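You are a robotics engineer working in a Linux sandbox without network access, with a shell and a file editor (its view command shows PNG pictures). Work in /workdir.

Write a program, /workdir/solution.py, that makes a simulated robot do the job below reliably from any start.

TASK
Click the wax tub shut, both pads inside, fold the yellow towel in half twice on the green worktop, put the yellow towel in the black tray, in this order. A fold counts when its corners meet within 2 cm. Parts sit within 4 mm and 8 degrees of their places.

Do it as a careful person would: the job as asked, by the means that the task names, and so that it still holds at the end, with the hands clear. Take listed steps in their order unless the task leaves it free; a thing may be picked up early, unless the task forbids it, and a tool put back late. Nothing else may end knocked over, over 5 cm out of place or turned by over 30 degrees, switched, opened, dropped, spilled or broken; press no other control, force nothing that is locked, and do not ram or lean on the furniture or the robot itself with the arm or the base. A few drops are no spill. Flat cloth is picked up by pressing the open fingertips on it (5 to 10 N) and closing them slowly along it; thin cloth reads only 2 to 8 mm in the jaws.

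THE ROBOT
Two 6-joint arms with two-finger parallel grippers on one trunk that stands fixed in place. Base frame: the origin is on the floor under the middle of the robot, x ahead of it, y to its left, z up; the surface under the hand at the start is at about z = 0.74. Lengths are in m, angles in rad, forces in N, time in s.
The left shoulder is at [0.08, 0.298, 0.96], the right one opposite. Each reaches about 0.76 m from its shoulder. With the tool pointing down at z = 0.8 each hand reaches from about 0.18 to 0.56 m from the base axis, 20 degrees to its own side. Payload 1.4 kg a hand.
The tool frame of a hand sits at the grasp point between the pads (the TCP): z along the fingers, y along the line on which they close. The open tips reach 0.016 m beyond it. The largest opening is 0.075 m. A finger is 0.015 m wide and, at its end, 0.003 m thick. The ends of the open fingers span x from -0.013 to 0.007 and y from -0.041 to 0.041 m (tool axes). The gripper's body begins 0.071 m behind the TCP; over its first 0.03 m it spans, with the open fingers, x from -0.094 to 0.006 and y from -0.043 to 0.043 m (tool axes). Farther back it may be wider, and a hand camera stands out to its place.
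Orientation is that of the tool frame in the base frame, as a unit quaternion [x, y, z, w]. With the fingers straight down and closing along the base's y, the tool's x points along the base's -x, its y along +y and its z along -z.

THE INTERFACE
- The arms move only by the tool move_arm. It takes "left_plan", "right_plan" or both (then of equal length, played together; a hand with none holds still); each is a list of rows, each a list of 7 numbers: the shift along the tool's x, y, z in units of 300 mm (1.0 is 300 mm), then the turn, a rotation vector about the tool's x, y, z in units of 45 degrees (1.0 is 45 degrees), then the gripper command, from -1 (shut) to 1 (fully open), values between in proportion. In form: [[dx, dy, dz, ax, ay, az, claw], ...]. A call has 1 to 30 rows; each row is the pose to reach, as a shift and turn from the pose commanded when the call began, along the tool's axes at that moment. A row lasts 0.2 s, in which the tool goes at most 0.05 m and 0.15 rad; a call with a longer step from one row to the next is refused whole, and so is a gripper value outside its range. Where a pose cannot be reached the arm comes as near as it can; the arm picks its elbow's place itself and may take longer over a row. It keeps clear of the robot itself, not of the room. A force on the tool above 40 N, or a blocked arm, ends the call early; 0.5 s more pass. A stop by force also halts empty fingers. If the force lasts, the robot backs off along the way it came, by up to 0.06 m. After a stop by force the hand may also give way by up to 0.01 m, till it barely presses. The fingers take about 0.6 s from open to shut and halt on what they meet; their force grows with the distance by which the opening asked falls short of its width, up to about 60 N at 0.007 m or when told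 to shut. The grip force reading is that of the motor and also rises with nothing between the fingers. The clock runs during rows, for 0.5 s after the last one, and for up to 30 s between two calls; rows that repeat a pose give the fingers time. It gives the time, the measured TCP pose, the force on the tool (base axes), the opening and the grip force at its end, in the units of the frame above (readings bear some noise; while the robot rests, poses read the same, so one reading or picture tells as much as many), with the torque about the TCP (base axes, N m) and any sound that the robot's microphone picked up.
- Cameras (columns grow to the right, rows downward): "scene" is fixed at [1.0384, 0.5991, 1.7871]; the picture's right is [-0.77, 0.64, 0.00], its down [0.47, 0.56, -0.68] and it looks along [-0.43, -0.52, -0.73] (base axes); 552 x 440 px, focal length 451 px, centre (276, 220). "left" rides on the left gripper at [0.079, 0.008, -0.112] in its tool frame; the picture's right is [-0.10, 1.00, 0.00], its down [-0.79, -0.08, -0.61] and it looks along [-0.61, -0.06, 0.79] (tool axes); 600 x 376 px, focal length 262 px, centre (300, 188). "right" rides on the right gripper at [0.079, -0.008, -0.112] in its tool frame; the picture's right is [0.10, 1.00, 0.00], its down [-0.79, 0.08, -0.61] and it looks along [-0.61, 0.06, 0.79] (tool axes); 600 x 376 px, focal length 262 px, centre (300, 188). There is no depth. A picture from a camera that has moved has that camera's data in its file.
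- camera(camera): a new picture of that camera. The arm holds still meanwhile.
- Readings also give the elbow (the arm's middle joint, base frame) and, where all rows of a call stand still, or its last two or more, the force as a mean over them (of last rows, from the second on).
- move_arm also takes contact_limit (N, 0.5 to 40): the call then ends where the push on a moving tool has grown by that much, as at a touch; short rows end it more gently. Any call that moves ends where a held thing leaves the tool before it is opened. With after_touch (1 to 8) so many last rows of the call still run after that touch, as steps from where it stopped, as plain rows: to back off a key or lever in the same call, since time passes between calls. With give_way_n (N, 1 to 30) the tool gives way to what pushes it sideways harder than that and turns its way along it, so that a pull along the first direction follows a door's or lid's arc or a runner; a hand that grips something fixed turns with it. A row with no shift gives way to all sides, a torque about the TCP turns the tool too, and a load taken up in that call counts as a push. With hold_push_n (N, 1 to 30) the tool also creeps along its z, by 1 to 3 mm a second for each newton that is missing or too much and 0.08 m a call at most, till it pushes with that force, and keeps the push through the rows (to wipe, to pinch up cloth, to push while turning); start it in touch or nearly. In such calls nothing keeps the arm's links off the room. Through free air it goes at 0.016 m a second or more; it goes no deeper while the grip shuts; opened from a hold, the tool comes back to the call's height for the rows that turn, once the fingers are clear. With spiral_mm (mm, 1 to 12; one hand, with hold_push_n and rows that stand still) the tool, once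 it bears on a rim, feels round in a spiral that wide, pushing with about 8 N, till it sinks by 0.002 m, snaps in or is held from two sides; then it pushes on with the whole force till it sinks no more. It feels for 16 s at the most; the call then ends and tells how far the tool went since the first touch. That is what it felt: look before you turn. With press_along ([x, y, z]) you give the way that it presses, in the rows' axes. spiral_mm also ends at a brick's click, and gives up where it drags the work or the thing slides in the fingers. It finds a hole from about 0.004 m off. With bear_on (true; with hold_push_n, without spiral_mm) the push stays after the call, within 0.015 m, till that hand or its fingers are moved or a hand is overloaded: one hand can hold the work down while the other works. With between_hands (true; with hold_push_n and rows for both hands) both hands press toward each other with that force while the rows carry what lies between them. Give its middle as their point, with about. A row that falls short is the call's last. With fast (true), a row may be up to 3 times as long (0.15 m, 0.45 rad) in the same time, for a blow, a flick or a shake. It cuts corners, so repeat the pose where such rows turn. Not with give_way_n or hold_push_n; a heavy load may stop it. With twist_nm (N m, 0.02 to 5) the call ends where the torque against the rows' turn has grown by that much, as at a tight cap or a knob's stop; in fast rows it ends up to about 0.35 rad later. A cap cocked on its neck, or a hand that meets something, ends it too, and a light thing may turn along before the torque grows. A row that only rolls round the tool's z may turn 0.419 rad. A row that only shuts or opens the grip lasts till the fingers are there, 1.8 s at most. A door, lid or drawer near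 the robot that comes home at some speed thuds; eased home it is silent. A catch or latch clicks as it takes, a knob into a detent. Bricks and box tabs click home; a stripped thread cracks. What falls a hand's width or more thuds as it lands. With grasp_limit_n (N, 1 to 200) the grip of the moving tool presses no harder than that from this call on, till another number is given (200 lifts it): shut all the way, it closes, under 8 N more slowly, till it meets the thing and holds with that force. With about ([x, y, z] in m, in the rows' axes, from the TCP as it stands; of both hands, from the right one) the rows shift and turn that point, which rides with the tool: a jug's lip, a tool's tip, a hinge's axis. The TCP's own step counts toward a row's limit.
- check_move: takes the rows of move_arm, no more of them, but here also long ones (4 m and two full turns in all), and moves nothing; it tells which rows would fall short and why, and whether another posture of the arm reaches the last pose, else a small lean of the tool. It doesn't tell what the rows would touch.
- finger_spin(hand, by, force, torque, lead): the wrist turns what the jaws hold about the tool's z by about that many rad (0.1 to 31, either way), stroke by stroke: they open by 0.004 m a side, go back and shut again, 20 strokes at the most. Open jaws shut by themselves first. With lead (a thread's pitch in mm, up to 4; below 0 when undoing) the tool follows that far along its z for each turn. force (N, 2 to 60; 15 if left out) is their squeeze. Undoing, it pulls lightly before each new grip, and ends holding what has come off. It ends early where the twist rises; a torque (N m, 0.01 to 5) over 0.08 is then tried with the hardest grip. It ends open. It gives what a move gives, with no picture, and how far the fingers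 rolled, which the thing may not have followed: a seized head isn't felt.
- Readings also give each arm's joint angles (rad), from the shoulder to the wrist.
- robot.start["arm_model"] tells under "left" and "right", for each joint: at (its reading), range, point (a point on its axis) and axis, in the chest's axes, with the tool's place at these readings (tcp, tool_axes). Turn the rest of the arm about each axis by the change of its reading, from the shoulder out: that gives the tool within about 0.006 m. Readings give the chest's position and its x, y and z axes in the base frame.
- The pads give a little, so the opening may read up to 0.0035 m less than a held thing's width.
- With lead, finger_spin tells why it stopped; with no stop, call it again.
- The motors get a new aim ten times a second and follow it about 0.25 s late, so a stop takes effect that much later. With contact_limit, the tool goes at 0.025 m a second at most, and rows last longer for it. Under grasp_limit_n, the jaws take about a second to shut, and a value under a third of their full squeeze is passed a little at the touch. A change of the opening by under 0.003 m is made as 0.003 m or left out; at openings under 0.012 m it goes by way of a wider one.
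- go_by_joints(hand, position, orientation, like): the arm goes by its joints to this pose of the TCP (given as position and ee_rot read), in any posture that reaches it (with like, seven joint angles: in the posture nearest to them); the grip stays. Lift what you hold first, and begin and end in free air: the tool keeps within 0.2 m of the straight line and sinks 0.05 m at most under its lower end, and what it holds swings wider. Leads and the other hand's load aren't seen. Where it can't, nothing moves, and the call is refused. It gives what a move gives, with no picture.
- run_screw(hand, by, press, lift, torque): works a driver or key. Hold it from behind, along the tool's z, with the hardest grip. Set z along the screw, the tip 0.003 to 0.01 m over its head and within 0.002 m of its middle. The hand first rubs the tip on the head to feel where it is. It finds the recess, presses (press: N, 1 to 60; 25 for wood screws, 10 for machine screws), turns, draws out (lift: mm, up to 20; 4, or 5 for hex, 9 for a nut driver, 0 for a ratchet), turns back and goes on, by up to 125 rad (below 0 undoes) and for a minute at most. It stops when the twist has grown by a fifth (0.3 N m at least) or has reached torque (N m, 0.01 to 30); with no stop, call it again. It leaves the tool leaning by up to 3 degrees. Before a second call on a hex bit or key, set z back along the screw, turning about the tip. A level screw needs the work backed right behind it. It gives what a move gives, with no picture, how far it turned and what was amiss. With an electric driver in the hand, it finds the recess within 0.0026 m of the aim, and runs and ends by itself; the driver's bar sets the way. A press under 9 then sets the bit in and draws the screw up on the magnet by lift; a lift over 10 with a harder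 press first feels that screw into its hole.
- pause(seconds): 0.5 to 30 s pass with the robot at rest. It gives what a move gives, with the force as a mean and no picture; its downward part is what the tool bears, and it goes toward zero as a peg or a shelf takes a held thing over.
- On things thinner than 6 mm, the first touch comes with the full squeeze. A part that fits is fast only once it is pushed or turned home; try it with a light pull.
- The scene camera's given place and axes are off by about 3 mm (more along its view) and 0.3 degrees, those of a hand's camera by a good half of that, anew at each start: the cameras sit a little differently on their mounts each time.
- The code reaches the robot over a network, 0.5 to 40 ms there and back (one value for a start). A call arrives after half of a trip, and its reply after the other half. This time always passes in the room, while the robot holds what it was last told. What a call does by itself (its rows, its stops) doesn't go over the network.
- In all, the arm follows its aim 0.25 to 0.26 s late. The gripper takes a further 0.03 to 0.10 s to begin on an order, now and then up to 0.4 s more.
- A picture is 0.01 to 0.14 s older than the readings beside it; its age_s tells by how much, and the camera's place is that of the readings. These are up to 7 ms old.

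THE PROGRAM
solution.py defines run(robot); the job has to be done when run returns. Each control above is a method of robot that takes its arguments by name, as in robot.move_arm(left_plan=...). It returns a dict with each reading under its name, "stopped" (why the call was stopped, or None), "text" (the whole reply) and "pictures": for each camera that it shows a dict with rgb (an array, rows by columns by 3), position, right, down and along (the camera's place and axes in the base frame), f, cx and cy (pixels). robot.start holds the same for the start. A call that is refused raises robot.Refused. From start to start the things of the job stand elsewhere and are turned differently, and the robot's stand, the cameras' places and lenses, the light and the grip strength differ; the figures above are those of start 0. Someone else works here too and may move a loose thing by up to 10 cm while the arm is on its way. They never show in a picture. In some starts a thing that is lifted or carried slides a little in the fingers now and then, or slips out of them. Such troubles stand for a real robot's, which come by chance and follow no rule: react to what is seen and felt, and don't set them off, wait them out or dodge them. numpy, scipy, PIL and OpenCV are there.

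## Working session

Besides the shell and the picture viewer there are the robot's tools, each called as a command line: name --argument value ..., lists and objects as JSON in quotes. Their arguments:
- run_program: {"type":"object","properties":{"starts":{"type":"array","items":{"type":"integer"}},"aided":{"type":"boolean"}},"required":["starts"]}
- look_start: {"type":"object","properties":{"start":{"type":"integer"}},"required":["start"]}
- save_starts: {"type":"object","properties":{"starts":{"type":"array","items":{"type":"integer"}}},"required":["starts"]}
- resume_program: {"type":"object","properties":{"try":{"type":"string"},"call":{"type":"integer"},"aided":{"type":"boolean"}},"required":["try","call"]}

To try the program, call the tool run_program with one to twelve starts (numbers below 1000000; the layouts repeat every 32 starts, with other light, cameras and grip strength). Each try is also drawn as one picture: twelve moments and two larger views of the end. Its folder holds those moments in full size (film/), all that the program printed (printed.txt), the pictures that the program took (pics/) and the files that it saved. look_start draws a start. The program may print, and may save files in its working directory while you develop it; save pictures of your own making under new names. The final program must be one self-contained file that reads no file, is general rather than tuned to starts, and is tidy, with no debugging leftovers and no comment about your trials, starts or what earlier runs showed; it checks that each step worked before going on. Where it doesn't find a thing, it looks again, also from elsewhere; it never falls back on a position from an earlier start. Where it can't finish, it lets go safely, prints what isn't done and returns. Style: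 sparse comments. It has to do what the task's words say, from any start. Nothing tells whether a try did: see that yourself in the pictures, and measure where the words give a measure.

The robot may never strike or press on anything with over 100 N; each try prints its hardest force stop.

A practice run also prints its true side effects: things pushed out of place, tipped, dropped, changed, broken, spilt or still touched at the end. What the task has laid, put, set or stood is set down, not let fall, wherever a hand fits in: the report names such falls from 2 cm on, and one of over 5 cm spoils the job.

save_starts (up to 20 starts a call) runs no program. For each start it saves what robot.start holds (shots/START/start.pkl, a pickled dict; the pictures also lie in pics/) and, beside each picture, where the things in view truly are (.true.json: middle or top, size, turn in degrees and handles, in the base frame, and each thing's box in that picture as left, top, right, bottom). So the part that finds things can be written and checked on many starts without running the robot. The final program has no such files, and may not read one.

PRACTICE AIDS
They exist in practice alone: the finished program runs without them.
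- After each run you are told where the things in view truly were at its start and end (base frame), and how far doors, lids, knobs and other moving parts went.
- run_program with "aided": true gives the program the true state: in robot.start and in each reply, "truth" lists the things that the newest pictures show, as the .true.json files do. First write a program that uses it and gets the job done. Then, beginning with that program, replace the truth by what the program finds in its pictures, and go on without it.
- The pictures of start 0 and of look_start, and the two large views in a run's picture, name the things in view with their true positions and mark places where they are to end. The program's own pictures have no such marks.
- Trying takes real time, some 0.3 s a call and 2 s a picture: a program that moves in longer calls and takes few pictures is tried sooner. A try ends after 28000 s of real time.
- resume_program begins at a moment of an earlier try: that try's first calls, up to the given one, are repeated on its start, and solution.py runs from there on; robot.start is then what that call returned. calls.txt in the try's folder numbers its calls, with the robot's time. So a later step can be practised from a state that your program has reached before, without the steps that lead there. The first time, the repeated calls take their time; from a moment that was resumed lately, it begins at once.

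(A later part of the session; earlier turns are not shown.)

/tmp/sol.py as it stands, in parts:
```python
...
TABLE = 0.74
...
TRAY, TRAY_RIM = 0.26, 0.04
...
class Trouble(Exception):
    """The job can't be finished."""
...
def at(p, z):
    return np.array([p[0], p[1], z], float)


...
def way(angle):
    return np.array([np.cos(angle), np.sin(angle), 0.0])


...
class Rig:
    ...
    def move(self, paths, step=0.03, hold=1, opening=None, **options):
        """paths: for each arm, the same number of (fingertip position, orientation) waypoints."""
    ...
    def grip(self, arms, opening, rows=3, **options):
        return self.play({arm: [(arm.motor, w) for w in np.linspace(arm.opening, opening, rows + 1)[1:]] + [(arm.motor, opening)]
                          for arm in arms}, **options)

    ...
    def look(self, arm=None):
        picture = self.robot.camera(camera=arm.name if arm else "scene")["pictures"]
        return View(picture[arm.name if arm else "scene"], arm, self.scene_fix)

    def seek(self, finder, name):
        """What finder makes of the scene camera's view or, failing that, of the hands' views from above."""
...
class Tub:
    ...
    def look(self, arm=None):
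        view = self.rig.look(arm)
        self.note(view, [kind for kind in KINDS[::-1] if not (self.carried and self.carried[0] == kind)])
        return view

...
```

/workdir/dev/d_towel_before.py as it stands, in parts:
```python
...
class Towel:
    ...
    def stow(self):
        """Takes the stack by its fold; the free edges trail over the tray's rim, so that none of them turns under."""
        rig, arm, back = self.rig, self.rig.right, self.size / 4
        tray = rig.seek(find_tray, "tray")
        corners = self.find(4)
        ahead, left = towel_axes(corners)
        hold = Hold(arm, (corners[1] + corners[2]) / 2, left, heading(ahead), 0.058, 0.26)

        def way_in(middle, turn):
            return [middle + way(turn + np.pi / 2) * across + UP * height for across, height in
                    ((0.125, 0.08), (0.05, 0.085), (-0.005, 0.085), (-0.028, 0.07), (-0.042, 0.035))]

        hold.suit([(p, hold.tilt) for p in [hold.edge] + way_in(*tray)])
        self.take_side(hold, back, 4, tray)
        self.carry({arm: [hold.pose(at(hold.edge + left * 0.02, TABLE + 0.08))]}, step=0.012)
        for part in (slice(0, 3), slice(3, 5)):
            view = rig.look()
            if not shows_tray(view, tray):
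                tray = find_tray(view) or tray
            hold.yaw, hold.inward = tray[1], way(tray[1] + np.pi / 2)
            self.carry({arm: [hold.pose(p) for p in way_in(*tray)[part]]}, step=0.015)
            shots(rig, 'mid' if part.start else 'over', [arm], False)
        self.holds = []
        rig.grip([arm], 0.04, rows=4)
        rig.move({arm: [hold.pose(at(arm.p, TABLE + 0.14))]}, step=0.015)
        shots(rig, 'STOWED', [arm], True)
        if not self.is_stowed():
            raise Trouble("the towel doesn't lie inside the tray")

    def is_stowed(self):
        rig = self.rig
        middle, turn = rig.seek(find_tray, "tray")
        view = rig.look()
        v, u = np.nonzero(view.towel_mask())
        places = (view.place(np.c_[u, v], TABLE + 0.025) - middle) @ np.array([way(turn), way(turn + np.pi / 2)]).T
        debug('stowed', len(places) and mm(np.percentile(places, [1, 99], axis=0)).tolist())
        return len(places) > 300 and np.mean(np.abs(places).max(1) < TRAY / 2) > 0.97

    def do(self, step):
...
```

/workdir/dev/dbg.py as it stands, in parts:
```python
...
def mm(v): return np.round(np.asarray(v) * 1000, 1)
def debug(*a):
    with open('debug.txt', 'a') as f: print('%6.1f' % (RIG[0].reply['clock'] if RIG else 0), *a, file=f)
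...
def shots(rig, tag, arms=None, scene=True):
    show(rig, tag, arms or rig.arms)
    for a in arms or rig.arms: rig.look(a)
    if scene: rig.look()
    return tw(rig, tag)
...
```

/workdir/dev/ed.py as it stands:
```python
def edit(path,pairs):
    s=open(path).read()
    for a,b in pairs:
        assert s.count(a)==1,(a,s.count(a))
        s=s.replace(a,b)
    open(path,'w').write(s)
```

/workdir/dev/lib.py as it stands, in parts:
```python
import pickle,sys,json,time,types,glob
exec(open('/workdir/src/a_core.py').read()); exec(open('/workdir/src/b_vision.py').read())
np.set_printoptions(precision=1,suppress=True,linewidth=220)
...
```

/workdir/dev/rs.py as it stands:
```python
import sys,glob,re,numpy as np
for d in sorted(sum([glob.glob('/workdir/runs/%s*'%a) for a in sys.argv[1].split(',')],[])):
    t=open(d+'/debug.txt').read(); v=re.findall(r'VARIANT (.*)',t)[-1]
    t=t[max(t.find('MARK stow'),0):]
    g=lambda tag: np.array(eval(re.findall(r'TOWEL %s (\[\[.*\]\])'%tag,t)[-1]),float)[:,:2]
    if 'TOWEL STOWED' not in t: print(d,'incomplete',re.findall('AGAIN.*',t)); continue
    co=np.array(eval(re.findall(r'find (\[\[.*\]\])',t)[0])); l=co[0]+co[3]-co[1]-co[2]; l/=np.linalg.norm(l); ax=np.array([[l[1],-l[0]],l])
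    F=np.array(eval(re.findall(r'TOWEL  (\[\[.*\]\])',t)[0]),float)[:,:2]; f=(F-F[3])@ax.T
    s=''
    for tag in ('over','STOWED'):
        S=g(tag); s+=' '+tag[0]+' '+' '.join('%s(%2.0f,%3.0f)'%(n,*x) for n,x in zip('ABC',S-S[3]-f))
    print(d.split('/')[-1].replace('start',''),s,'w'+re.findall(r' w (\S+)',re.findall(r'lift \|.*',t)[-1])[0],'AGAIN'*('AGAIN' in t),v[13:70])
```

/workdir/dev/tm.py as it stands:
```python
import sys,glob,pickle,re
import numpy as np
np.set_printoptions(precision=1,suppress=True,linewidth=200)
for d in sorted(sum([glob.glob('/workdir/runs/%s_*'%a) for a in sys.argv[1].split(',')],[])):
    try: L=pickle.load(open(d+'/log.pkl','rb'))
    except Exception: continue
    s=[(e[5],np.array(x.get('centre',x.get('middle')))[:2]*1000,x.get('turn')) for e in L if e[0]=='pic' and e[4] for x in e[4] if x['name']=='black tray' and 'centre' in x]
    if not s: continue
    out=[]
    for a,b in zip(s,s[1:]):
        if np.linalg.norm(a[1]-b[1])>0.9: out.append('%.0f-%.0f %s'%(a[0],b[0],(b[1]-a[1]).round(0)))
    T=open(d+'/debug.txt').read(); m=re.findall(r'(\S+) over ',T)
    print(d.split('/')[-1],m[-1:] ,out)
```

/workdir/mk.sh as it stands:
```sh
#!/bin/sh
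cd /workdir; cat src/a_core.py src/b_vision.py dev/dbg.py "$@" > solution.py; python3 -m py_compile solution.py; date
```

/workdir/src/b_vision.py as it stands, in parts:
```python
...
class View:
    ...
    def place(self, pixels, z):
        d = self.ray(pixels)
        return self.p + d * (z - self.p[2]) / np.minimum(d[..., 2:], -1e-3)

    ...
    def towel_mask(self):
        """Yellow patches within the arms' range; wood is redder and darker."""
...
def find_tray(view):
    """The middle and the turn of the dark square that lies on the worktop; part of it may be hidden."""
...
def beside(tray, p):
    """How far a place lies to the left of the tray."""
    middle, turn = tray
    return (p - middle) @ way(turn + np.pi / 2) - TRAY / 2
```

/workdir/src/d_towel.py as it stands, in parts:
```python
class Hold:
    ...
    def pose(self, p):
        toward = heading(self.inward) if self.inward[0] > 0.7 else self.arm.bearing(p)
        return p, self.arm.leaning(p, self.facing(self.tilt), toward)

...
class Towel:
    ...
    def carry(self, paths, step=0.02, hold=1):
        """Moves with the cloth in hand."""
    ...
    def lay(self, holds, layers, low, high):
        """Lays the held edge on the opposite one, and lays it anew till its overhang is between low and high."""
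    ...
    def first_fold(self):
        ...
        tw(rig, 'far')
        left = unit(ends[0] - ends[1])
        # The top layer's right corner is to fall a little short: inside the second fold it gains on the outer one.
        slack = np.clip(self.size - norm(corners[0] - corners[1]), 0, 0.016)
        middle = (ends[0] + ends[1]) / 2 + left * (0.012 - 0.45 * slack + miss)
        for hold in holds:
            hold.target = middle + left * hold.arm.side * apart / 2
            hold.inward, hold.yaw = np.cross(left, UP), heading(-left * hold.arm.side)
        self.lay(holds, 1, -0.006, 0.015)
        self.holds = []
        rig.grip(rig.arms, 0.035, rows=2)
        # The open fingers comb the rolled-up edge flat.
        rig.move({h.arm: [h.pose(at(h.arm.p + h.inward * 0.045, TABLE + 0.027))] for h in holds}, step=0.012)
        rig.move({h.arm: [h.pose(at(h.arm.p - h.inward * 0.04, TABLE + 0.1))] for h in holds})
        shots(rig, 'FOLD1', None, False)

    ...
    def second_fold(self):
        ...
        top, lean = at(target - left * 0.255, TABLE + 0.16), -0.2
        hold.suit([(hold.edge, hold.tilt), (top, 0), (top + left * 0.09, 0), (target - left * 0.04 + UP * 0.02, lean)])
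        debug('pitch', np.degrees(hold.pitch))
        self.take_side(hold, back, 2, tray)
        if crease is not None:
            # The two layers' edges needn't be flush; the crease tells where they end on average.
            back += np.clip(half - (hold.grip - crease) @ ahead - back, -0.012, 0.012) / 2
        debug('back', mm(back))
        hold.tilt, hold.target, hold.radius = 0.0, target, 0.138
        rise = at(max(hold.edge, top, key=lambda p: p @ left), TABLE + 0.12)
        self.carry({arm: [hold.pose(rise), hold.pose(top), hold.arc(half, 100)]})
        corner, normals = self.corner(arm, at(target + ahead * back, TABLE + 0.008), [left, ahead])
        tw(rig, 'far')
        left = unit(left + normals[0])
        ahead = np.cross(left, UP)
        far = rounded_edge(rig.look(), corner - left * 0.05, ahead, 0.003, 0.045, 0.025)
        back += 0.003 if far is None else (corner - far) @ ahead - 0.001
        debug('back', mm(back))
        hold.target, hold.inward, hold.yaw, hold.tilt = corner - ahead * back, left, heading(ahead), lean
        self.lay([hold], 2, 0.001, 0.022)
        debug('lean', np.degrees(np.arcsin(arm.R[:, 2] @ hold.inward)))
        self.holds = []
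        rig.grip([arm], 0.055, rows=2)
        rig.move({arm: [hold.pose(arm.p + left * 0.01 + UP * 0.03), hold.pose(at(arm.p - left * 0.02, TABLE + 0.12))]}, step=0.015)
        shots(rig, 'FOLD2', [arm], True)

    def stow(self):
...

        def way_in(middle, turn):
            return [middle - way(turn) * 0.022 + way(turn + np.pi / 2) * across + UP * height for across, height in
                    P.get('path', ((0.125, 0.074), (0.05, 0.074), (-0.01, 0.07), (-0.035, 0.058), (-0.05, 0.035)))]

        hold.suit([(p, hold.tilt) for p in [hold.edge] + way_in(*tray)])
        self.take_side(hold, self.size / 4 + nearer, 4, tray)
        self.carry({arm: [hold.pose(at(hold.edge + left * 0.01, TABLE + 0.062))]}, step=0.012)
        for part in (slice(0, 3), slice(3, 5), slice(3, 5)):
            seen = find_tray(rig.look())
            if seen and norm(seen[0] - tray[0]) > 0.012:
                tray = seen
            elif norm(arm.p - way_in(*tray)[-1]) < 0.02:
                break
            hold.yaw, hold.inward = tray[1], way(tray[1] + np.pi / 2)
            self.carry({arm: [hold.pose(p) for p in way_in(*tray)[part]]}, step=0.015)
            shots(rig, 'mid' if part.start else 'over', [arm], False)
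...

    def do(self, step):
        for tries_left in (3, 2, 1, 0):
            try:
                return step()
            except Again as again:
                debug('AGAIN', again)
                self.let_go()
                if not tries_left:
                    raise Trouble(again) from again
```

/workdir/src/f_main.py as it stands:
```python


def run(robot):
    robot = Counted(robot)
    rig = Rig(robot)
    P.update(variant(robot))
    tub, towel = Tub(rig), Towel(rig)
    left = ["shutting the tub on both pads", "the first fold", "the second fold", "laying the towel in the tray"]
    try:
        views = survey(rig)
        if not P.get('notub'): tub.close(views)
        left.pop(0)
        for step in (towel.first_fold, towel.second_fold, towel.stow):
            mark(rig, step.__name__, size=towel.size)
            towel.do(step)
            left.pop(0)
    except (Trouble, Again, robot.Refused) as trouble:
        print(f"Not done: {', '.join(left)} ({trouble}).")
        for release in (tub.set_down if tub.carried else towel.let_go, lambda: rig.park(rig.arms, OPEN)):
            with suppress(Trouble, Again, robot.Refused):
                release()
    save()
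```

```bash
cd /workdir; python3 - <<'E'
exec(open('dev/ed.py').read())
s=open('src/d_towel.py').read()
a=s.index("        for part in (slice(0, 3), slice(3, 5), slice(3, 5)):"); b=s.index("    def do(self, step):")
s=s[:a]+'''        for part in (slice(0, 3), slice(3, 5)):
            tray = find_tray(rig.look()) or tray
            hold.yaw, hold.inward = tray[1], way(tray[1] + np.pi / 2)
            self.carry({arm: [hold.pose(p) for p in way_in(*tray)[part]]}, step=0.015)
            shots(rig, 'mid' if part.start else 'over', [arm], False)
        for _ in range(2):
            view = rig.look()
            tray = find_tray(view) or tray
            trailing = towel_extent(view, tray)[1, 1]
            debug('trailing', mm(trailing))
            if not 0.112 < trailing < 0.2 or beside(tray, arm.p) < 0.05 - TRAY:
                break
            self.carry({arm: [hold.pose(arm.p - hold.inward * min(trailing - 0.1, 0.03))]}, step=0.012)
        self.holds = []
        rig.grip([arm], 0.04, rows=4)
        rig.move({arm: [hold.pose(at(arm.p, TABLE + 0.14))]}, step=0.015)
        shots(rig, 'STOWED', [arm], True)
        tray = rig.seek(find_tray, "tray")
        debug('stowed', mm(towel_extent(rig.look(), tray)).tolist())
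        if np.abs(towel_extent(rig.look(), tray)).max() > TRAY / 2 - 0.007:
            raise Trouble("the towel doesn't lie inside the tray")

'''+s[b:]
open('src/d_towel.py','w').write(s)
open('src/b_vision.py','a').write('''

def towel_extent(view, tray):
    """How far the towel reaches from the tray's middle: its least and greatest place, ahead and to the left."""
    middle, turn = tray
    v, u = np.nonzero(view.towel_mask())
    places = (view.place(np.c_[u, v], TABLE + 0.025) - middle) @ np.array([way(turn), way(turn + np.pi / 2)]).T
    return np.percentile(places, [1, 99], axis=0) if len(places) > 300 else np.full((2, 2), np.inf)
''')
E
cat dev/comb.py; python3 dev/comb.py 071,060,059; cat dev/f1.py | head -40
```

```text
exec(open('/workdir/dev/lib.py').read())
import re
num=lambda s: np.array(s.split(),float)/1000
out=[]
for d in sorted(sum([glob.glob('/workdir/runs/%s_*'%a) for a in sys.argv[1].split(',')],[])):
    t=open(d+'/debug.txt').read(); t=t[t.find('MARK first'):t.find('MARK second')]
    if 'TOWEL FOLD1' not in t: continue
    L=[l for l in pickle.load(open(d+'/log.pkl','rb')) if l[0]=='pic']
    def mk(name,tt):
        l=min([l for l in L if l[1]==name],key=lambda l:abs(l[5]-tt))
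        v=View(l[2]); v.p,v.R,v.hand,v.clock=l[3]['p'],l[3]['R'],l[3]['hand'],l[5]; return v
    tm=lambda tag: float(re.findall(r'^ *(\S+) +%s'%tag,t,re.M)[-1])
    g=lambda tag: np.array(eval(re.findall(r'TOWEL %s (\[\[.*\]\])'%tag,t)[-1]))/1000
    A,B,C,D=g('FOLD1'); A0,B0,_,_=g('laid'); left=unit(at(D-C,0)); ahead=np.cross(left,UP)
    o=[]
    for name,c,s,top,top0 in (('left',D,-1,A,A0),('right',C,1,B,B0)):
        f=[]
        for tag in ('laid','FOLD1'):
            x=rounded_edge(mk(name,tm(tag+r' \|')),c+left*s*.06-ahead*.177,-ahead,.007,.05,.04); f.append(np.nan if x is None else (x-c)@ahead)
        tip=num(re.findall(r'laid \|.*?%s tip \[(.*?)\]'%name[0],t)[-1])
        o+=[(top-c)@ahead,f[0]+.177,f[1]-f[0],(top0-tip)@left*-s,tip[2]-.74,(top-c)[2]]
    out.append(np.array(o)*1000)
    if d.split('/')[-1]>'060': print(d.split('/')[-1][9:],' '.join('%4.0f'%x for x in out[-1]))
out=np.array(out); print('      a fold move  out   tz   zA    b fold move  out   tz   zB'); print('   ',' '.join('%4.0f'%x for x in np.nanmean(out,0))); print('   ',' '.join('%4.1f'%x for x in np.nanstd(out,0)))
k=np.isfinite(out).all(1); print(np.corrcoef(out[k].T)[[0,2,6,8]].round(2).tolist())
166   -1   -4   -1   16   21    7    1   -1   -0    7   20   17
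172   -2    1   -3   14   20   11    9   -3    1   12   19   12
173    2    0    0    9   22    5    6    2   -0   12   20    9
175   -3    0   -0   10   20    6    5    5   -2    9   20   13
179    0    3    0   15   21    7   -3    1   -1   14   19   15
182   -3    2   -4   14   21   13    0    3   -2   10   19    8
183   -3    1   -3    6   21    7   -0    4   -5   13   19   12
184   -3    1   -2   13   21    9   -3    3   -3   15   19   12
185   -5    2   -2   14   19   14   -1    2   -1   14   17   11
186   -1    4   -3   16   20    8   -2    3   -3   13   18   15
187    1  -10    7   20   21   11   -1   -0   -1   13   20    8
188   -3    1   -1    7   20    6   10    1    2    2   18   18
166   -3   -4   -1   10   20    8   -6   -2   -1    8   20    5
172   -7   -1   -3    5   19    8    4   -3   -1   13   18    8
175   -2   -0   -0   13   19    6   11    4    0    7   17    6
179    0    3    0   14   22   12   -3    2   -1   14   19   12
183   -5   -3   -1   10   20    7   -6    5   -4   11   17   14
186   -1    4   -3   16   21    8    6    2    0   12   18   13
189   -3    3   -2    9   21    8   10    1    3   15   20   12
190   -6    1   -2   13   18   13   10   -1    0    9   19   12
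191   -2    1   -2    8   19    7    3    3   -2   -2   19    7
192   -1   -1   -1    9   22    6   18    5    1   11   22   13
193   -3   -4   -0    9   22    6   17    5    1   12   20   11
194   -4   -2   -3   13   23   11    1    0   -4   12   20    7
      a fold move  out   tz   zA    b fold move  out   tz   zB
      -2   -0   -1   11   21    8    4    2   -1   11   19   11
     2.2  2.8  1.9  3.6  1.1  2.8  6.3  2.4  1.7  4.1  1.2  3.0
[[1.0, 0.11, 0.46, 0.25, 0.21, -0.21, 0.01, 0.16, 0.05, 0.17, 0.22, 0.01], [0.46, -0.49, 1.0, 0.26, -0.12, -0.08, 0.01, 0.09, 0.25, 0.07, 0.13, -0.06], [0.01, 0.01, 0.01, -0.42, -0.04, -0.43, 1.0, 0.14, 0.7, -0.23, 0.15, -0.04], [0.05, 0.03, 0.25, -0.17, -0.2, -0.27, 0.7, -0.19, 1.0, -0.24, 0.15, 0.09]]
exec(open('/workdir/dev/lib.py').read())
import re
names='a ya b yb zA zB tlx tly trx try ol or Rl Rr gly gry glx grx wl wr'.split(); out=[]
num=lambda s: np.array(s.split(),float)
for d in sorted(sum([glob.glob('/workdir/runs/%s_*'%a) for a in sys.argv[1].split(',')],[])):
    t=open(d+'/debug.txt').read()
    if 'TOWEL FOLD1' not in t: continue
    t=t[t.find('MARK first'):t.find('MARK second')]
    g=lambda tag: np.array(eval(re.findall(r'TOWEL %s (\[\[.*\]\])'%tag,t)[-1]),float)
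    A,B,C,D=g('FOLD1'); T=g('')
    left=unit(at(D-C,0)); ahead=np.cross(left,UP); a0,l0=towel_axes(T)
    tips=lambda tag: [num(x) for x in re.findall(tag+r' . l tip \[(.*?)\].*r tip \[(.*?)\]',t)[-1]]
    tl,tr=tips('laid'); gl,gr=tips('pressed')
    o=[re.findall(r'overhang %s \[(\S+), \S+\] radius (\S+)'%s,t) for s in ('left','right')]
    if not all(o) or 'None' in (o[0][-1][0],o[1][-1][0]): continue
    w=re.findall(r' w (\S+)',re.findall(r'lift \|.*',t)[-1])
    out.append([(A-D)@ahead,(A-D)@left,(B-C)@ahead,(B-C)@left,(A-D)[2],(B-C)[2],(tl-D)@ahead,(tl-D)@left,(tr-C)@ahead,(tr-C)@left,float(o[0][-1][0]),float(o[1][-1][0]),float(o[0][-1][1]),float(o[1][-1][1]),(gl-T[0])@l0,(gr-T[1])@l0,(gl-T[0])@a0,(gr-T[1])@a0,float(w[0]),float(w[1])])
    if d.split('/')[-1]>'058': print(d.split('/')[-1][9:],' '.join('%4.0f'%x for x in out[-1]))
out=np.array(out); print('   ',' '.join('%4s'%n for n in names)); print('   ',' '.join('%4.0f'%x for x in out.mean(0))); print('   ',' '.join('%4.1f'%x for x in out.std(0)))
def reg(y,cols):
    X=np.c_[out[:,[names.index(c) for c in cols]],np.ones(len(out))]; Y=out[:,names.index(y)]
    b=np.linalg.lstsq(X,Y,rcond=None)[0]; print(y,dict(zip(cols+['1'],b.round(2).tolist())),'std',Y.std().round(1),'res',(Y-X@b).std().round(1),len(Y))
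reg('ya',['tly']); reg('ya',['tly','gly']); reg('ya',['tly','gly','try','gry'])
reg('yb',['try']); reg('yb',['try','gry']); reg('yb',['tly','gly','try','gry'])
reg('a',['ol']); reg('a',['ol','tlx']); reg('a',['ol','or','tly','try','tlx','trx'])
reg('b',['or']); reg('b',['or','trx']); reg('b',['or','try','gry']); reg('b',['ol','or','tly','try','tlx','trx','grx','wr'])
```

```bash
cd /workdir; python3 dev/f1.py 057,058,059,060,071 | tail -52; python3 dev/tags.py 071_start192,071_start193,071_start175,071_start183 laid:right,FOLD1:right 450 4
```

```text
165   -5    5    7   13    6   13  -39  -12  -51   27   -4   -2  145  133  -15   13    7    4    4    3
166   -4   -2    1    9    6   10  -41  -19  -55   18    1    0  145  133  -18    7    5    8    4    4
172   -1   -1   15   17    6    8  -39  -10  -61   27    0   10  145  126  -12   12   11    4    3    4
173    2   -5   12   12    5   10  -35  -21  -48   21    3    6  145  133  -17   12    6    8    3    3
174   -3    5   10   18    6    8  -39  -11  -51   28    0    2  145  133  -12   12    6    5    4    3
175   -3    3   11   15    6   10  -39  -14  -50   26    6    3  145  133  -18   13   12   11    6    2
176   -5    2   -1   10   13   13  -38  -14  -50   24   -2   -2  145  133  -16   11    9   11    5    4
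177    1    2   -0    8    8   12  -41  -14  -49   22    3   10  145  133  -14   15    5    8    5    5
178   -2   -2    5   10    6   14  -38  -13  -51   25    2    5  145  133  -14   13    8    2    4    4
179   -1    1   -1    5   14   12  -34  -16  -45   24    0    6  145  133  -16   16   11    7    4    4
180   -2    2    2    8   13    7  -37  -16  -51   25   -2    7  145  133  -16   14   15   11    4    3
181    0    1    3   11    6   11  -35  -12  -47   26    0    3  145  133  -14   14    8    8    4    4
166   -1   -1    1   12    7   17  -41  -20  -52   17    0   -5  145  133  -19    6    6    7    4    3
172   -2    4    9   11   11   12  -37  -10  -52   25   -1    3  145  133  -12   12   13    4    4    4
173    2   -4    6   10    5    9  -35  -17  -46   22    2    1  145  133  -15   13    7    8    4    4
175   -3   -4    5    9    6   13  -40  -19  -50   22    5    2  145  133  -18   13    6    8    5    2
179    0    3   -3    8    7   15  -35  -13  -51   27    4    4  145  133  -16   15   11    5    4    4
182   -3    3    0    8   13    8  -36  -15  -46   22    2    3  145  133  -14   11    9    8    5    4
183   -3    1   -0    8    7   12  -38  -16  -54   25    0   10  145  133  -14   16   10    7    6    4
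184   -3    3   -3    9    9   12  -36  -11  -48   28    4    5  145  133  -13   15    7    8    4    4
185   -5    2   -1    7   14   11  -37  -15  -53   25    4    4  145  133  -14   14   13    9    5    5
186   -1    2   -2    8    8   15  -36  -14  -50   25    6    6  145  133  -14   14   11    9    4    4
187    1    1   -1    9   11    8  -44  -19  -48   25   -5    2  150  133  -20   15    9    7    4    3
188   -3    1   10   16    6   18  -38  -12  -55   24    5   13  145  133  -10   14    7   -2    3    3
166   -3    1   -6   12    8    5  -40  -18  -56   18    1   -4  145  133  -18    6    6    6    4    2
172   -7    2    4   11    8    8  -43   -9  -54   25   -4    2  145  133  -12   12    5    3    5    5
175   -2    0   11   15    6    6  -36  -17  -53   27    6    3  145  133  -18   13   11   12    4    4
179    0    0   -3    5   12   12  -35  -16  -45   24    0    6  145  133  -14   15   11    5    4    4
183   -5   -1   -6   11    7   14  -37  -14  -59   27   -4   11  145  119  -14   16   16    9    4    3
186   -1    5    6   12    8   13  -36  -12  -49   27    3    1  145  133  -15   12   16   14    4    5
189   -3    4   10   13    8   12  -35  -12  -46   27    2    5  145  133  -16   14    9    8    4    4
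190   -6    5   10   14   13   12  -38  -10  -47   25    0    4  145  133  -12   10    8    4    4    5
191   -2    1    3   11    7    7  -39  -13  -46   26    1    3  145  133  -15   14    7    9    6    2
192   -1    0   18   16    6   13  -38  -12  -54   26    2   14  145  133  -13   14    5    1    3    4
193   -3   -0   17   15    6   11  -41  -14  -52   26   -2   13  145  133  -12   15    4    5    4    3
194   -4    2    1    9   11    7  -39  -14  -53   23   -1    4  145  133  -14   12    6    6    4    4
       a   ya    b   yb   zA   zB  tlx  tly  trx  try   ol   or   Rl   Rr  gly  gry  glx  grx   wl   wr
      -2    2    4   11    8   11  -38  -14  -51   25    1    3  145  132  -15   13    9    7    4    4
     2.2  2.6  5.8  3.1  2.7  2.8  2.8  2.9  3.7  2.8  2.8  4.6  2.3  2.4  2.3  2.4  3.1  3.3  0.6  0.7
ya {'tly': 0.59, '1': 9.99} std 2.6 res 2.0 48
ya {'tly': 0.84, 'gly': -0.46, '1': 6.57} std 2.6 res 1.8 48
ya {'tly': 0.89, 'gly': -0.45, 'try': -0.09, 'gry': -0.05, '1': 10.32} std 2.6 res 1.8 48
yb {'try': 0.32, '1': 3.34} std 3.1 res 2.9 48
yb {'try': 0.9, 'gry': -0.93, '1': 0.98} std 3.1 res 2.5 48
yb {'tly': -0.39, 'gly': 0.58, 'try': 1.16, 'gry': -1.25, '1': 1.8} std 3.1 res 2.4 48
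a {'ol': 0.16, '1': -2.64} std 2.2 res 2.1 48
a {'ol': 0.14, 'tlx': 0.18, '1': 4.16} std 2.2 res 2.0 48
a {'ol': 0.06, 'or': 0.11, 'tly': -0.32, 'try': 0.03, 'tlx': 0.14, 'trx': 0.13, '1': 4.11} std 2.2 res 1.7 48
b {'or': 0.29, '1': 2.86} std 5.8 res 5.7 48
b {'or': 0.28, 'trx': -0.29, '1': -11.78} std 5.8 res 5.6 48
b {'or': 0.52, 'try': 1.31, 'gry': -1.59, '1': -9.82} std 5.8 res 5.0 48
b {'ol': 0.3, 'or': 0.11, 'tly': 0.39, 'try': 0.3, 'tlx': -0.04, 'trx': -0.22, 'grx': -0.33, 'wr': -0.93, '1': -5.33} std 5.8 res 5.1 48
```

View /workdir/dev/v.png

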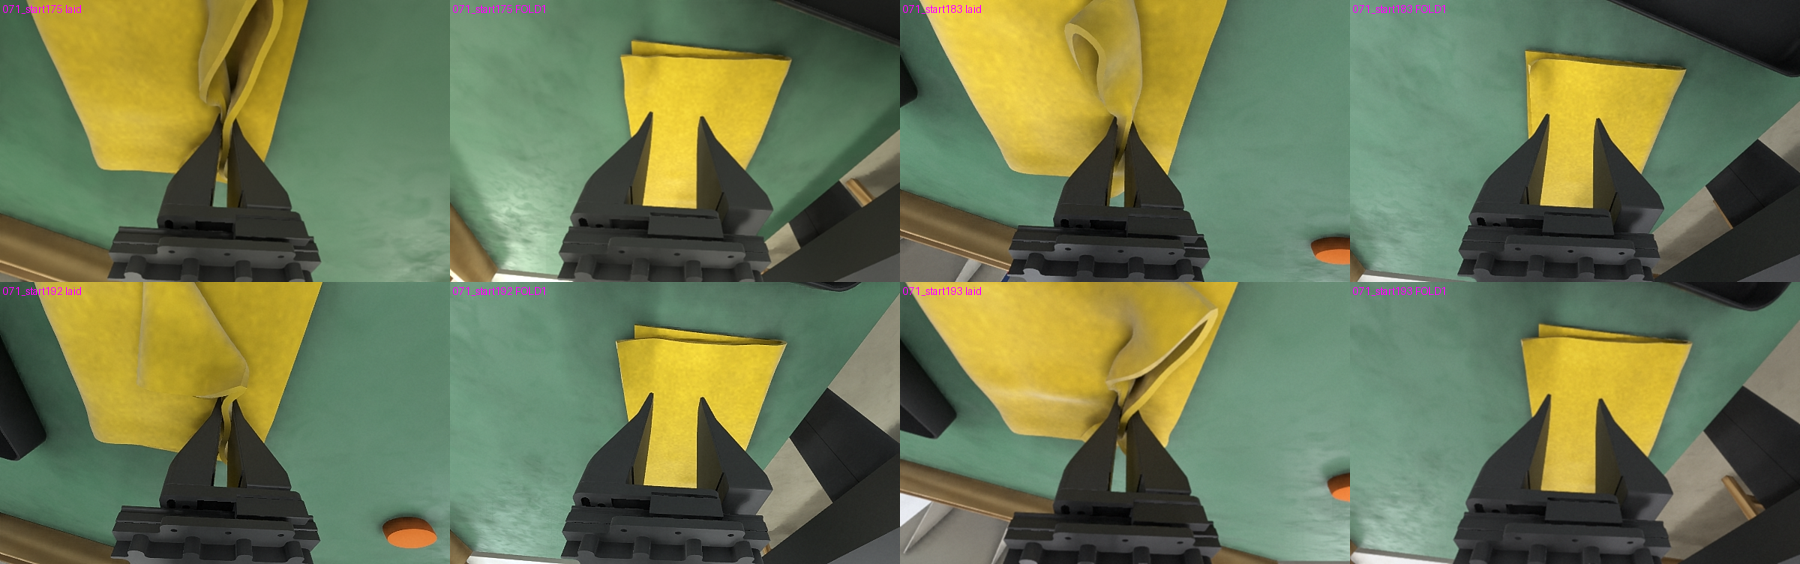

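```bash
cd /workdir; python3 - <<'E'
exec(open('dev/ed.py').read())
edit('src/d_towel.py',[
("self.lay(holds, 1, -0.006, 0.015)","self.lay(holds, 1, -0.006, 0.009)"),
("0.0, target, 0.138","0.0, target, 0.139"),
("self.lay([hold], 2, 0.001, 0.022)","self.lay([hold], 2, 0.002, 0.024)"),
("P.get('path', ((0.125, 0.074), (0.05, 0.074), (-0.01, 0.07), (-0.035, 0.058), (-0.05, 0.035)))]","((0.125, 0.074), (0.05, 0.074), (-0.01, 0.07), (-0.035, 0.058), (-0.05, 0.035))]"),
])
E
./mk.sh src/c_tub.py src/d_towel.py src/e_survey.py src/f_main.py; cat dev/variants.txt
```

```text
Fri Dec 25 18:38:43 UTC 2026
{'all': {'notub': 1}}
```

run_program --starts '[195,196,197,198,199,200,201,202,203,204,224,225]' --aided true

```text
start 195: the program ran to its end; ended at 120 s after 103 calls; force stops 0; side effects: none; picture: runs/074_start195/film.png
truly, at the start (base frame, m): wax tub middle [0.405, 0.176, 0.772], turned 116.0 degrees; wax pad middle [0.29, 0.117, 0.748], turned -167.0 degrees; wax pad middle [0.628, 0.195, 0.748], turned -116.0 degrees; tub lid middle [0.517, 0.326, 0.747], turned -112.0 degrees; yellow towel middle [0.489, -0.134, 0.744], its own corners [[0.281, -0.003, 0.744], [0.348, -0.34, 0.743], [0.699, -0.273, 0.745], [0.627, 0.075, 0.744]], 98% lying open; green worktop top [0.602, -0.15, 0.74], turned -90.0 degrees; black tray top [0.46, -0.5, 0.744], turned -90.0 degrees; red tray middle [0.36, 0.76, 0.753], turned -90.0 degrees
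truly, at the end (base frame, m): wax tub middle [0.405, 0.176, 0.772], turned 116.0 degrees; wax pad middle [0.29, 0.117, 0.748], turned -167.0 degrees; wax pad middle [0.628, 0.195, 0.748], turned -116.0 degrees; tub lid middle [0.517, 0.326, 0.747], turned -112.0 degrees; yellow towel middle [0.472, -0.498, 0.756], its own corners [[0.541, -0.401, 0.753], [0.548, -0.399, 0.757], [0.55, -0.413, 0.764], [0.546, -0.401, 0.747]], 26% lying open; green worktop top [0.602, -0.15, 0.74], turned -90.0 degrees; black tray top [0.46, -0.5, 0.744], turned -90.0 degrees; black tray middle [0.46, -0.5, 0.76], turned -90.0 degrees; red tray middle [0.36, 0.76, 0.753], turned -90.0 degrees

start 196: the program ran to its end; ended at 121 s after 106 calls; force stops 0; side effects: none; picture: runs/074_start196/film.png
truly, at the start (base frame, m): wax tub middle [0.419, 0.174, 0.772], turned 169.0 degrees; wax pad middle [0.602, 0.212, 0.748], turned 180.0 degrees; wax pad middle [0.515, 0.113, 0.748], turned 36.0 degrees; tub lid middle [0.298, 0.3, 0.747], turned 16.0 degrees; yellow towel middle [0.476, -0.146, 0.744], its own corners [[0.281, 0.003, 0.744], [0.318, -0.339, 0.743], [0.673, -0.303, 0.745], [0.632, 0.05, 0.744]], 98% lying open; green worktop top [0.602, -0.15, 0.74], turned -90.0 degrees; black tray top [0.46, -0.5, 0.744], turned -90.0 degrees
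truly, at the end (base frame, m): wax tub middle [0.419, 0.174, 0.772], turned 169.0 degrees; wax pad middle [0.602, 0.212, 0.748], turned 180.0 degrees; wax pad middle [0.515, 0.113, 0.748], turned 36.0 degrees; tub lid middle [0.298, 0.3, 0.747], turned 16.0 degrees; yellow towel middle [0.462, -0.494, 0.756], its own corners [[0.543, -0.405, 0.752], [0.539, -0.395, 0.755], [0.542, -0.409, 0.764], [0.545, -0.408, 0.747]], 26% lying open; green worktop top [0.602, -0.15, 0.74], turned -90.0 degrees; black tray top [0.46, -0.5, 0.744], turned -90.0 degrees; black tray middle [0.46, -0.5, 0.76], turned -90.0 degrees

start 197: the program ran to its end; ended at 140 s after 105 calls; force stops 0; side effects: none; picture: runs/074_start197/film.png
truly, at the start (base frame, m): wax tub middle [0.343, 0.304, 0.772], turned -173.0 degrees; wax pad middle [0.528, 0.32, 0.748], turned 60.0 degrees; wax pad middle [0.434, 0.446, 0.748], turned -103.0 degrees; tub lid middle [0.209, 0.316, 0.747], turned -86.0 degrees; yellow towel middle [0.45, 0.013, 0.744], its own corners [[0.25, 0.155, 0.744], [0.299, -0.185, 0.743], [0.652, -0.137, 0.745], [0.599, 0.214, 0.744]], 98% lying open; green worktop top [0.502, 0.0, 0.74], turned -90.0 degrees; black tray top [0.36, -0.35, 0.744], turned -90.0 degrees; black tray middle [0.36, -0.35, 0.76], turned -90.0 degrees
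truly, at the end (base frame, m): wax tub middle [0.343, 0.304, 0.772], turned -173.0 degrees; wax pad middle [0.528, 0.32, 0.748], turned 60.0 degrees; wax pad middle [0.434, 0.446, 0.748], turned -103.0 degrees; tub lid middle [0.209, 0.316, 0.747], turned -86.0 degrees; yellow towel middle [0.366, -0.352, 0.756], its own corners [[0.44, -0.253, 0.752], [0.439, -0.251, 0.758], [0.441, -0.264, 0.764], [0.444, -0.259, 0.747]], 26% lying open; green worktop top [0.502, 0.0, 0.74], turned -90.0 degrees; black tray top [0.36, -0.35, 0.744], turned -90.0 degrees; black tray middle [0.36, -0.35, 0.76], turned -90.0 degrees

start 198: the program ran to its end; ended at 127 s after 107 calls; force stops 0; side effects: none; picture: runs/074_start198/film.png
truly, at the start (base frame, m): wax tub middle [0.393, 0.368, 0.772], turned -162.0 degrees; wax pad middle [0.691, 0.274, 0.748], turned 167.0 degrees; wax pad middle [0.41, 0.271, 0.748], turned 81.0 degrees; tub lid middle [0.443, 0.183, 0.747], turned 58.0 degrees; yellow towel middle [0.58, -0.044, 0.744], its own corners [[0.381, 0.1, 0.744], [0.426, -0.241, 0.743], [0.781, -0.197, 0.745], [0.731, 0.156, 0.744]], 98% lying open; green worktop top [0.652, -0.05, 0.74], turned -90.0 degrees; black tray top [0.51, -0.4, 0.744], turned -90.0 degrees
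truly, at the end (base frame, m): wax tub middle [0.393, 0.368, 0.772], turned -162.0 degrees; wax pad middle [0.691, 0.274, 0.748], turned 167.0 degrees; wax pad middle [0.41, 0.271, 0.748], turned 81.0 degrees; tub lid middle [0.443, 0.183, 0.747], turned 58.0 degrees; yellow towel middle [0.515, -0.403, 0.756], its own corners [[0.592, -0.308, 0.752], [0.59, -0.303, 0.756], [0.591, -0.317, 0.765], [0.595, -0.313, 0.747]], 26% lying open; green worktop top [0.652, -0.05, 0.74], turned -90.0 degrees; black tray top [0.51, -0.4, 0.744], turned -90.0 degrees; black tray middle [0.51, -0.4, 0.76], turned -90.0 degrees

start 199: the program ran to its end; ended at 112 s after 104 calls; force stops 0; side effects: none; picture: runs/074_start199/film.png
truly, at the start (base frame, m): wax tub middle [0.348, 0.074, 0.772], turned -9.0 degrees; wax pad middle [0.602, 0.16, 0.748], turned -11.0 degrees; wax pad middle [0.492, 0.323, 0.748], turned -154.0 degrees; tub lid middle [0.326, 0.177, 0.747], turned -41.0 degrees; yellow towel middle [0.472, -0.128, 0.744], its own corners [[0.272, 0.014, 0.744], [0.32, -0.326, 0.743], [0.674, -0.278, 0.745], [0.621, 0.073, 0.744]], 98% lying open; green worktop top [0.602, -0.15, 0.74], turned -90.0 degrees; black tray top [0.46, -0.5, 0.744], turned -90.0 degrees
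truly, at the end (base frame, m): wax tub middle [0.348, 0.074, 0.772], turned -9.0 degrees; wax pad middle [0.602, 0.16, 0.748], turned -11.0 degrees; wax pad middle [0.492, 0.323, 0.748], turned -154.0 degrees; tub lid middle [0.326, 0.177, 0.747], turned -41.0 degrees; yellow towel middle [0.466, -0.5, 0.756], its own corners [[0.534, -0.406, 0.752], [0.543, -0.398, 0.753], [0.536, -0.406, 0.764], [0.542, -0.41, 0.748]], 26% lying open; green worktop top [0.602, -0.15, 0.74], turned -90.0 degrees; black tray top [0.46, -0.5, 0.744], turned -90.0 degrees; black tray middle [0.46, -0.5, 0.76], turned -90.0 degrees

start 200: the program ran to its end; ended at 123 s after 107 calls; force stops 0; side effects: none; picture: runs/074_start200/film.png
truly, at the start (base frame, m): wax tub middle [0.557, 0.339, 0.772], turned 72.0 degrees; wax pad middle [0.404, 0.113, 0.748], turned 67.0 degrees; wax pad middle [0.491, 0.164, 0.748], turned -9.0 degrees; tub lid middle [0.35, 0.249, 0.747], turned 66.0 degrees; yellow towel middle [0.513, -0.146, 0.744], its own corners [[0.32, 0.005, 0.744], [0.352, -0.336, 0.743], [0.708, -0.306, 0.745], [0.672, 0.048, 0.744]], 97% lying open; green worktop top [0.602, -0.15, 0.74], turned -90.0 degrees; black tray top [0.46, -0.5, 0.744], turned -90.0 degrees
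truly, at the end (base frame, m): wax tub middle [0.557, 0.339, 0.772], turned 72.0 degrees; wax pad middle [0.404, 0.113, 0.748], turned 67.0 degrees; wax pad middle [0.491, 0.164, 0.748], turned -9.0 degrees; tub lid middle [0.35, 0.249, 0.747], turned 66.0 degrees; yellow towel middle [0.466, -0.504, 0.756], its own corners [[0.543, -0.408, 0.752], [0.534, -0.4, 0.754], [0.54, -0.416, 0.764], [0.543, -0.411, 0.747]], 26% lying open; green worktop top [0.602, -0.15, 0.74], turned -90.0 degrees; black tray top [0.46, -0.5, 0.744], turned -90.0 degrees; black tray middle [0.46, -0.5, 0.76], turned -90.0 degrees

start 201: the program ran to its end; ended at 137 s after 107 calls; force stops 0; side effects: none; picture: runs/074_start201/film.png
truly, at the start (base frame, m): wax tub middle [0.337, 0.311, 0.772], turned 58.0 degrees; wax pad middle [0.194, 0.422, 0.748], turned -1.0 degrees; wax pad middle [0.479, 0.297, 0.748], turned -117.0 degrees; tub lid middle [0.306, 0.437, 0.747], turned -92.0 degrees; yellow towel middle [0.501, 0.014, 0.744], its own corners [[0.3, 0.155, 0.744], [0.351, -0.185, 0.743], [0.704, -0.135, 0.745], [0.649, 0.216, 0.744]], 97% lying open; green worktop top [0.502, 0.0, 0.74], turned -90.0 degrees; black tray top [0.36, -0.35, 0.744], turned -90.0 degrees; black tray middle [0.36, -0.35, 0.76], turned -90.0 degrees
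truly, at the end (base frame, m): wax tub middle [0.337, 0.311, 0.772], turned 58.0 degrees; wax pad middle [0.194, 0.422, 0.748], turned -1.0 degrees; wax pad middle [0.479, 0.297, 0.748], turned -117.0 degrees; tub lid middle [0.306, 0.437, 0.747], turned -92.0 degrees; yellow towel middle [0.36, -0.353, 0.756], its own corners [[0.438, -0.262, 0.753], [0.441, -0.26, 0.759], [0.45, -0.275, 0.765], [0.442, -0.263, 0.747]], 26% lying open; green worktop top [0.502, 0.0, 0.74], turned -90.0 degrees; black tray top [0.36, -0.35, 0.744], turned -90.0 degrees; black tray middle [0.36, -0.35, 0.76], turned -90.0 degrees

start 202: the program ran to its end; ended at 117 s after 103 calls; force stops 0; side effects: none; picture: runs/074_start202/film.png
truly, at the start (base frame, m): wax tub middle [0.26, 0.135, 0.772], turned 89.0 degrees; wax pad middle [0.366, 0.168, 0.748], turned 50.0 degrees; wax pad middle [0.507, 0.201, 0.748], turned -69.0 degrees; tub lid middle [0.209, 0.361, 0.747], turned -91.0 degrees; yellow towel middle [0.499, -0.065, 0.744], its own corners [[0.315, 0.097, 0.744], [0.327, -0.246, 0.743], [0.684, -0.236, 0.745], [0.669, 0.119, 0.744]], 98% lying open; green worktop top [0.502, -0.1, 0.74], turned -90.0 degrees; black tray top [0.36, -0.45, 0.744], turned -90.0 degrees; black tray middle [0.36, -0.45, 0.76], turned -90.0 degrees
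truly, at the end (base frame, m): wax tub middle [0.208, 0.093, 0.772], turned 89.0 degrees; wax pad middle [0.366, 0.168, 0.748], turned 50.0 degrees; wax pad middle [0.507, 0.201, 0.748], turned -69.0 degrees; tub lid middle [0.209, 0.361, 0.747], turned -91.0 degrees; yellow towel middle [0.364, -0.452, 0.756], its own corners [[0.438, -0.358, 0.752], [0.443, -0.353, 0.755], [0.444, -0.366, 0.764], [0.44, -0.362, 0.747]], 26% lying open; green worktop top [0.502, -0.1, 0.74], turned -90.0 degrees; black tray top [0.36, -0.45, 0.744], turned -90.0 degrees; black tray middle [0.36, -0.45, 0.76], turned -90.0 degrees

start 203: the program ran to its end; ended at 120 s after 105 calls; force stops 0; side effects: none; picture: runs/074_start203/film.png
truly, at the start (base frame, m): wax tub middle [0.314, 0.168, 0.772], turned -32.0 degrees; wax pad middle [0.527, 0.285, 0.748], turned -125.0 degrees; wax pad middle [0.435, 0.248, 0.748], turned 85.0 degrees; tub lid middle [0.469, 0.447, 0.747], turned 31.0 degrees; yellow towel middle [0.502, -0.023, 0.744], its own corners [[0.306, 0.124, 0.744], [0.345, -0.217, 0.743], [0.7, -0.179, 0.745], [0.656, 0.174, 0.744]], 98% lying open; green worktop top [0.552, -0.05, 0.74], turned -90.0 degrees; black tray top [0.41, -0.4, 0.744], turned -90.0 degrees; black tray middle [0.41, -0.4, 0.76], turned -90.0 degrees
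truly, at the end (base frame, m): wax tub middle [0.314, 0.168, 0.772], turned -32.0 degrees; wax pad middle [0.527, 0.285, 0.748], turned -125.0 degrees; wax pad middle [0.435, 0.248, 0.748], turned 85.0 degrees; tub lid middle [0.469, 0.447, 0.747], turned 31.0 degrees; yellow towel middle [0.413, -0.398, 0.756], its own corners [[0.487, -0.301, 0.752], [0.486, -0.295, 0.756], [0.488, -0.309, 0.765], [0.489, -0.305, 0.747]], 26% lying open; green worktop top [0.552, -0.05, 0.74], turned -90.0 degrees; black tray top [0.41, -0.4, 0.744], turned -90.0 degrees; black tray middle [0.41, -0.4, 0.76], turned -90.0 degrees

start 204: the program ran to its end; ended at 124 s after 102 calls; force stops 0; side effects: none; picture: runs/074_start204/film.png
truly, at the start (base frame, m): wax tub middle [0.291, 0.423, 0.772], turned 179.0 degrees; wax pad middle [0.339, 0.567, 0.748], turned 116.0 degrees; wax pad middle [0.33, 0.327, 0.748], turned -132.0 degrees; tub lid middle [0.546, 0.355, 0.747], turned 164.0 degrees; yellow towel middle [0.479, 0.054, 0.744], its own corners [[0.289, 0.209, 0.744], [0.315, -0.134, 0.743], [0.671, -0.109, 0.745], [0.641, 0.245, 0.744]], 98% lying open; green worktop top [0.552, 0.05, 0.74], turned -90.0 degrees; black tray top [0.41, -0.3, 0.744], turned -90.0 degrees; black tray middle [0.41, -0.3, 0.76], turned -90.0 degrees
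truly, at the end (base frame, m): wax tub middle [0.291, 0.423, 0.772], turned 179.0 degrees; wax pad middle [0.339, 0.567, 0.748], turned 116.0 degrees; wax pad middle [0.33, 0.327, 0.748], turned -132.0 degrees; tub lid middle [0.546, 0.355, 0.747], turned 164.0 degrees; yellow towel middle [0.415, -0.304, 0.756], its own corners [[0.495, -0.213, 0.753], [0.495, -0.21, 0.759], [0.498, -0.224, 0.764], [0.493, -0.208, 0.748]], 26% lying open; green worktop top [0.552, 0.05, 0.74], turned -90.0 degrees; black tray top [0.41, -0.3, 0.744], turned -90.0 degrees; black tray middle [0.41, -0.3, 0.76], turned -90.0 degrees

start 224: the program ran to its end; ended at 124 s after 104 calls; force stops 0; side effects: none; picture: runs/074_start224/film.png
truly, at the start (base frame, m): wax tub middle [0.521, 0.421, 0.772], turned -122.0 degrees; wax pad middle [0.546, 0.19, 0.748], turned -23.0 degrees; wax pad middle [0.328, 0.356, 0.748], turned 1.0 degrees; tub lid middle [0.442, 0.222, 0.747], turned 128.0 degrees; yellow towel middle [0.498, -0.047, 0.744], its own corners [[0.304, 0.104, 0.744], [0.338, -0.238, 0.743], [0.693, -0.206, 0.745], [0.656, 0.147, 0.744]], 97% lying open; green worktop top [0.602, -0.05, 0.74], turned -90.0 degrees; black tray top [0.46, -0.4, 0.744], turned -90.0 degrees
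truly, at the end (base frame, m): wax tub middle [0.521, 0.421, 0.772], turned -122.0 degrees; wax pad middle [0.546, 0.19, 0.748], turned -23.0 degrees; wax pad middle [0.328, 0.356, 0.748], turned 1.0 degrees; tub lid middle [0.442, 0.222, 0.747], turned 128.0 degrees; yellow towel middle [0.461, -0.412, 0.756], its own corners [[0.536, -0.323, 0.752], [0.53, -0.305, 0.751], [0.534, -0.321, 0.764], [0.534, -0.321, 0.747]], 26% lying open; green worktop top [0.602, -0.05, 0.74], turned -90.0 degrees; black tray top [0.46, -0.4, 0.744], turned -90.0 degrees; black tray middle [0.46, -0.4, 0.76], turned -90.0 degrees

start 225: the program ran to its end; ended at 119 s after 103 calls; force stops 0; side effects: none; picture: runs/074_start225/film.png
truly, at the start (base frame, m): wax tub middle [0.474, 0.49, 0.772], turned -164.0 degrees; wax pad middle [0.36, 0.364, 0.748], turned -97.0 degrees; wax pad middle [0.516, 0.244, 0.748], turned 112.0 degrees; tub lid middle [0.497, 0.383, 0.747], turned -170.0 degrees; yellow towel middle [0.548, 0.026, 0.744], its own corners [[0.344, 0.162, 0.744], [0.402, -0.176, 0.743], [0.754, -0.119, 0.745], [0.692, 0.231, 0.744]], 98% lying open; green worktop top [0.652, 0.0, 0.74], turned -90.0 degrees; black tray top [0.51, -0.35, 0.744], turned -90.0 degrees; black tray middle [0.51, -0.35, 0.76], turned -90.0 degrees
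truly, at the end (base frame, m): wax tub middle [0.474, 0.49, 0.772], turned -164.0 degrees; wax pad middle [0.36, 0.364, 0.748], turned -97.0 degrees; wax pad middle [0.516, 0.244, 0.748], turned 112.0 degrees; tub lid middle [0.497, 0.383, 0.747], turned -170.0 degrees; yellow towel middle [0.514, -0.353, 0.756], its own corners [[0.587, -0.257, 0.751], [0.584, -0.249, 0.757], [0.587, -0.263, 0.764], [0.591, -0.261, 0.747]], 26% lying open; green worktop top [0.652, 0.0, 0.74], turned -90.0 degrees; black tray top [0.51, -0.35, 0.744], turned -90.0 degrees; black tray middle [0.51, -0.35, 0.76], turned -90.0 degrees
```

```bash
cd /workdir; python3 dev/d2.py 074; python3 dev/rs.py 074; python3 dev/tm.py 074 | grep -v '\[\]$'; grep -H "trailing\|AGAIN" runs/074*/debug.txt | sed 's/runs.074_start//; s/.debug.txt//' | tr '\n' ';'; cat runs/074*/printed.txt
```

```text
 195  -4   7   6  15  16 -77   0  -7   9   1  11   2   4   2 -12  15   0 13 
 196  -4   4  -1   9   9 -87  -6  -7  14   2  15  -6  -3  13  -1  14   0 -1 -1 
 197  -4   9   6  11  13 -84  -2  -7   6  -3  12  -5  -3   8  -5  13   8 7 
 198  -1   4   5  16  17 -91  -4 -13   7  -3  14  -5  -4  10  -4  14   4 34 17 
 199  -7   9  18  19  26 -80   3 -10  13   9  14   1  -6  12   4  12   0 7 
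 200   0   0  -7  11  13 -90  -8  -8   7  -7  14  -9  -3  11  -5  17   0 38 6 
 201  -7   0  -3  14  14 -91  -7  -2   3 -10  13  -1   8   3 -12  18  12 14 
 202  -1   5  12  11  16 -80   6  -4   7  -1  13   3   4   9  -4  13   0 36 9 
 203  -7   3  11  12  16 -82  -2  -9   6  -4  13  -3  -1  10  -4  14   0 42 10 
 204  -2   2   4   7   8 -85  -2  -4   2 -13  15   2   5  -2 -16  17  20 11 
 224   2  -3   6  10  12 -86  -3  -5  14   1  18  -4   0  16   0  19   0 23 
 225  -2   1   4   8   9 -85  -3  -3   7  -6  13  -7  -4  12  -2  14  16 45 17 
       a  ya   b  yb  m1 tip exB exC eyB eyC  m2 sxB sxC syB syC  mS pitch
      -3   3   5  12  14 -85  -2  -7   8  -3  14  -3  -0   9  -5  15   5
     2.7 3.5 6.4 3.3 4.6 4.4 3.8 3.1 3.7 5.5 1.8 3.8 4.2 5.0 5.4 2.0 7.0
074_195  o A(-1, -6) B( 2, -8) C(11,-13) S A(-1, -6) B( 2, -7) C(11,-13) w10.9  
074_196  o A(-1, -0) B(-0,  0) C( 4,  0) S A(-1, -1) B(-0, -1) C( 4, -3) w13.7  
074_197  o A(-1, -1) B(-1,  3) C( 5, -1) S A(-3, -1) B(-3,  2) C( 4, -2) w12.9  
074_198  o A(-1, -0) B( 0,  3) C(10,  0) S A(-2, -0) B(-1,  3) C( 9, -1) w13.0  
074_199  o A(-4, -4) B(-1, -1) C( 6, -2) S A(-4, -5) B(-2, -1) C( 4, -5) w10.1  
074_200  o A(-2,  2) B(-1,  4) C( 3,  4) S A(-2,  2) B(-1,  4) C( 5,  2) w13.2  
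074_201  o A( 3,  0) B( 7,  0) C( 9, -2) S A( 3,  0) B( 6,  0) C(10, -2) w14.1  
074_202  o A(-1, -1) B(-3,  2) C( 7, -3) S A(-1, -1) B(-3,  2) C( 8, -3) w13.4  
074_203  o A( 2,  1) B( 0,  4) C( 7,  1) S A( 3, -0) B(-1,  4) C( 8,  0) w13.9  
074_204  o A( 1, -8) B( 4, -4) C( 8, -2) S A( 1, -7) B( 4, -4) C( 9, -3) w10.1  
074_224  o A( 0,  2) B(-1,  3) C( 5,  1) S A( 0,  1) B(-1,  2) C( 5, -1) w11.1  
074_225  o A(-0,  3) B(-3,  6) C(-0,  5) S A(-1,  3) B(-4,  5) C(-1,  4) w13.2  
195: 113.8 trailing 100.8;196: 114.0 trailing 100.5;197: 134.1 trailing 97.8;198: 119.8 trailing 101.3;199: 105.6 trailing 102.1;200: 115.7 trailing 99.1;201: 130.7 trailing 92.1;202: 110.6 trailing 96.7;203: 113.2 trailing 101.7;204: 117.5 trailing 108.3;224: 117.9 trailing 105.0;225: 111.9 trailing 98.6;
```

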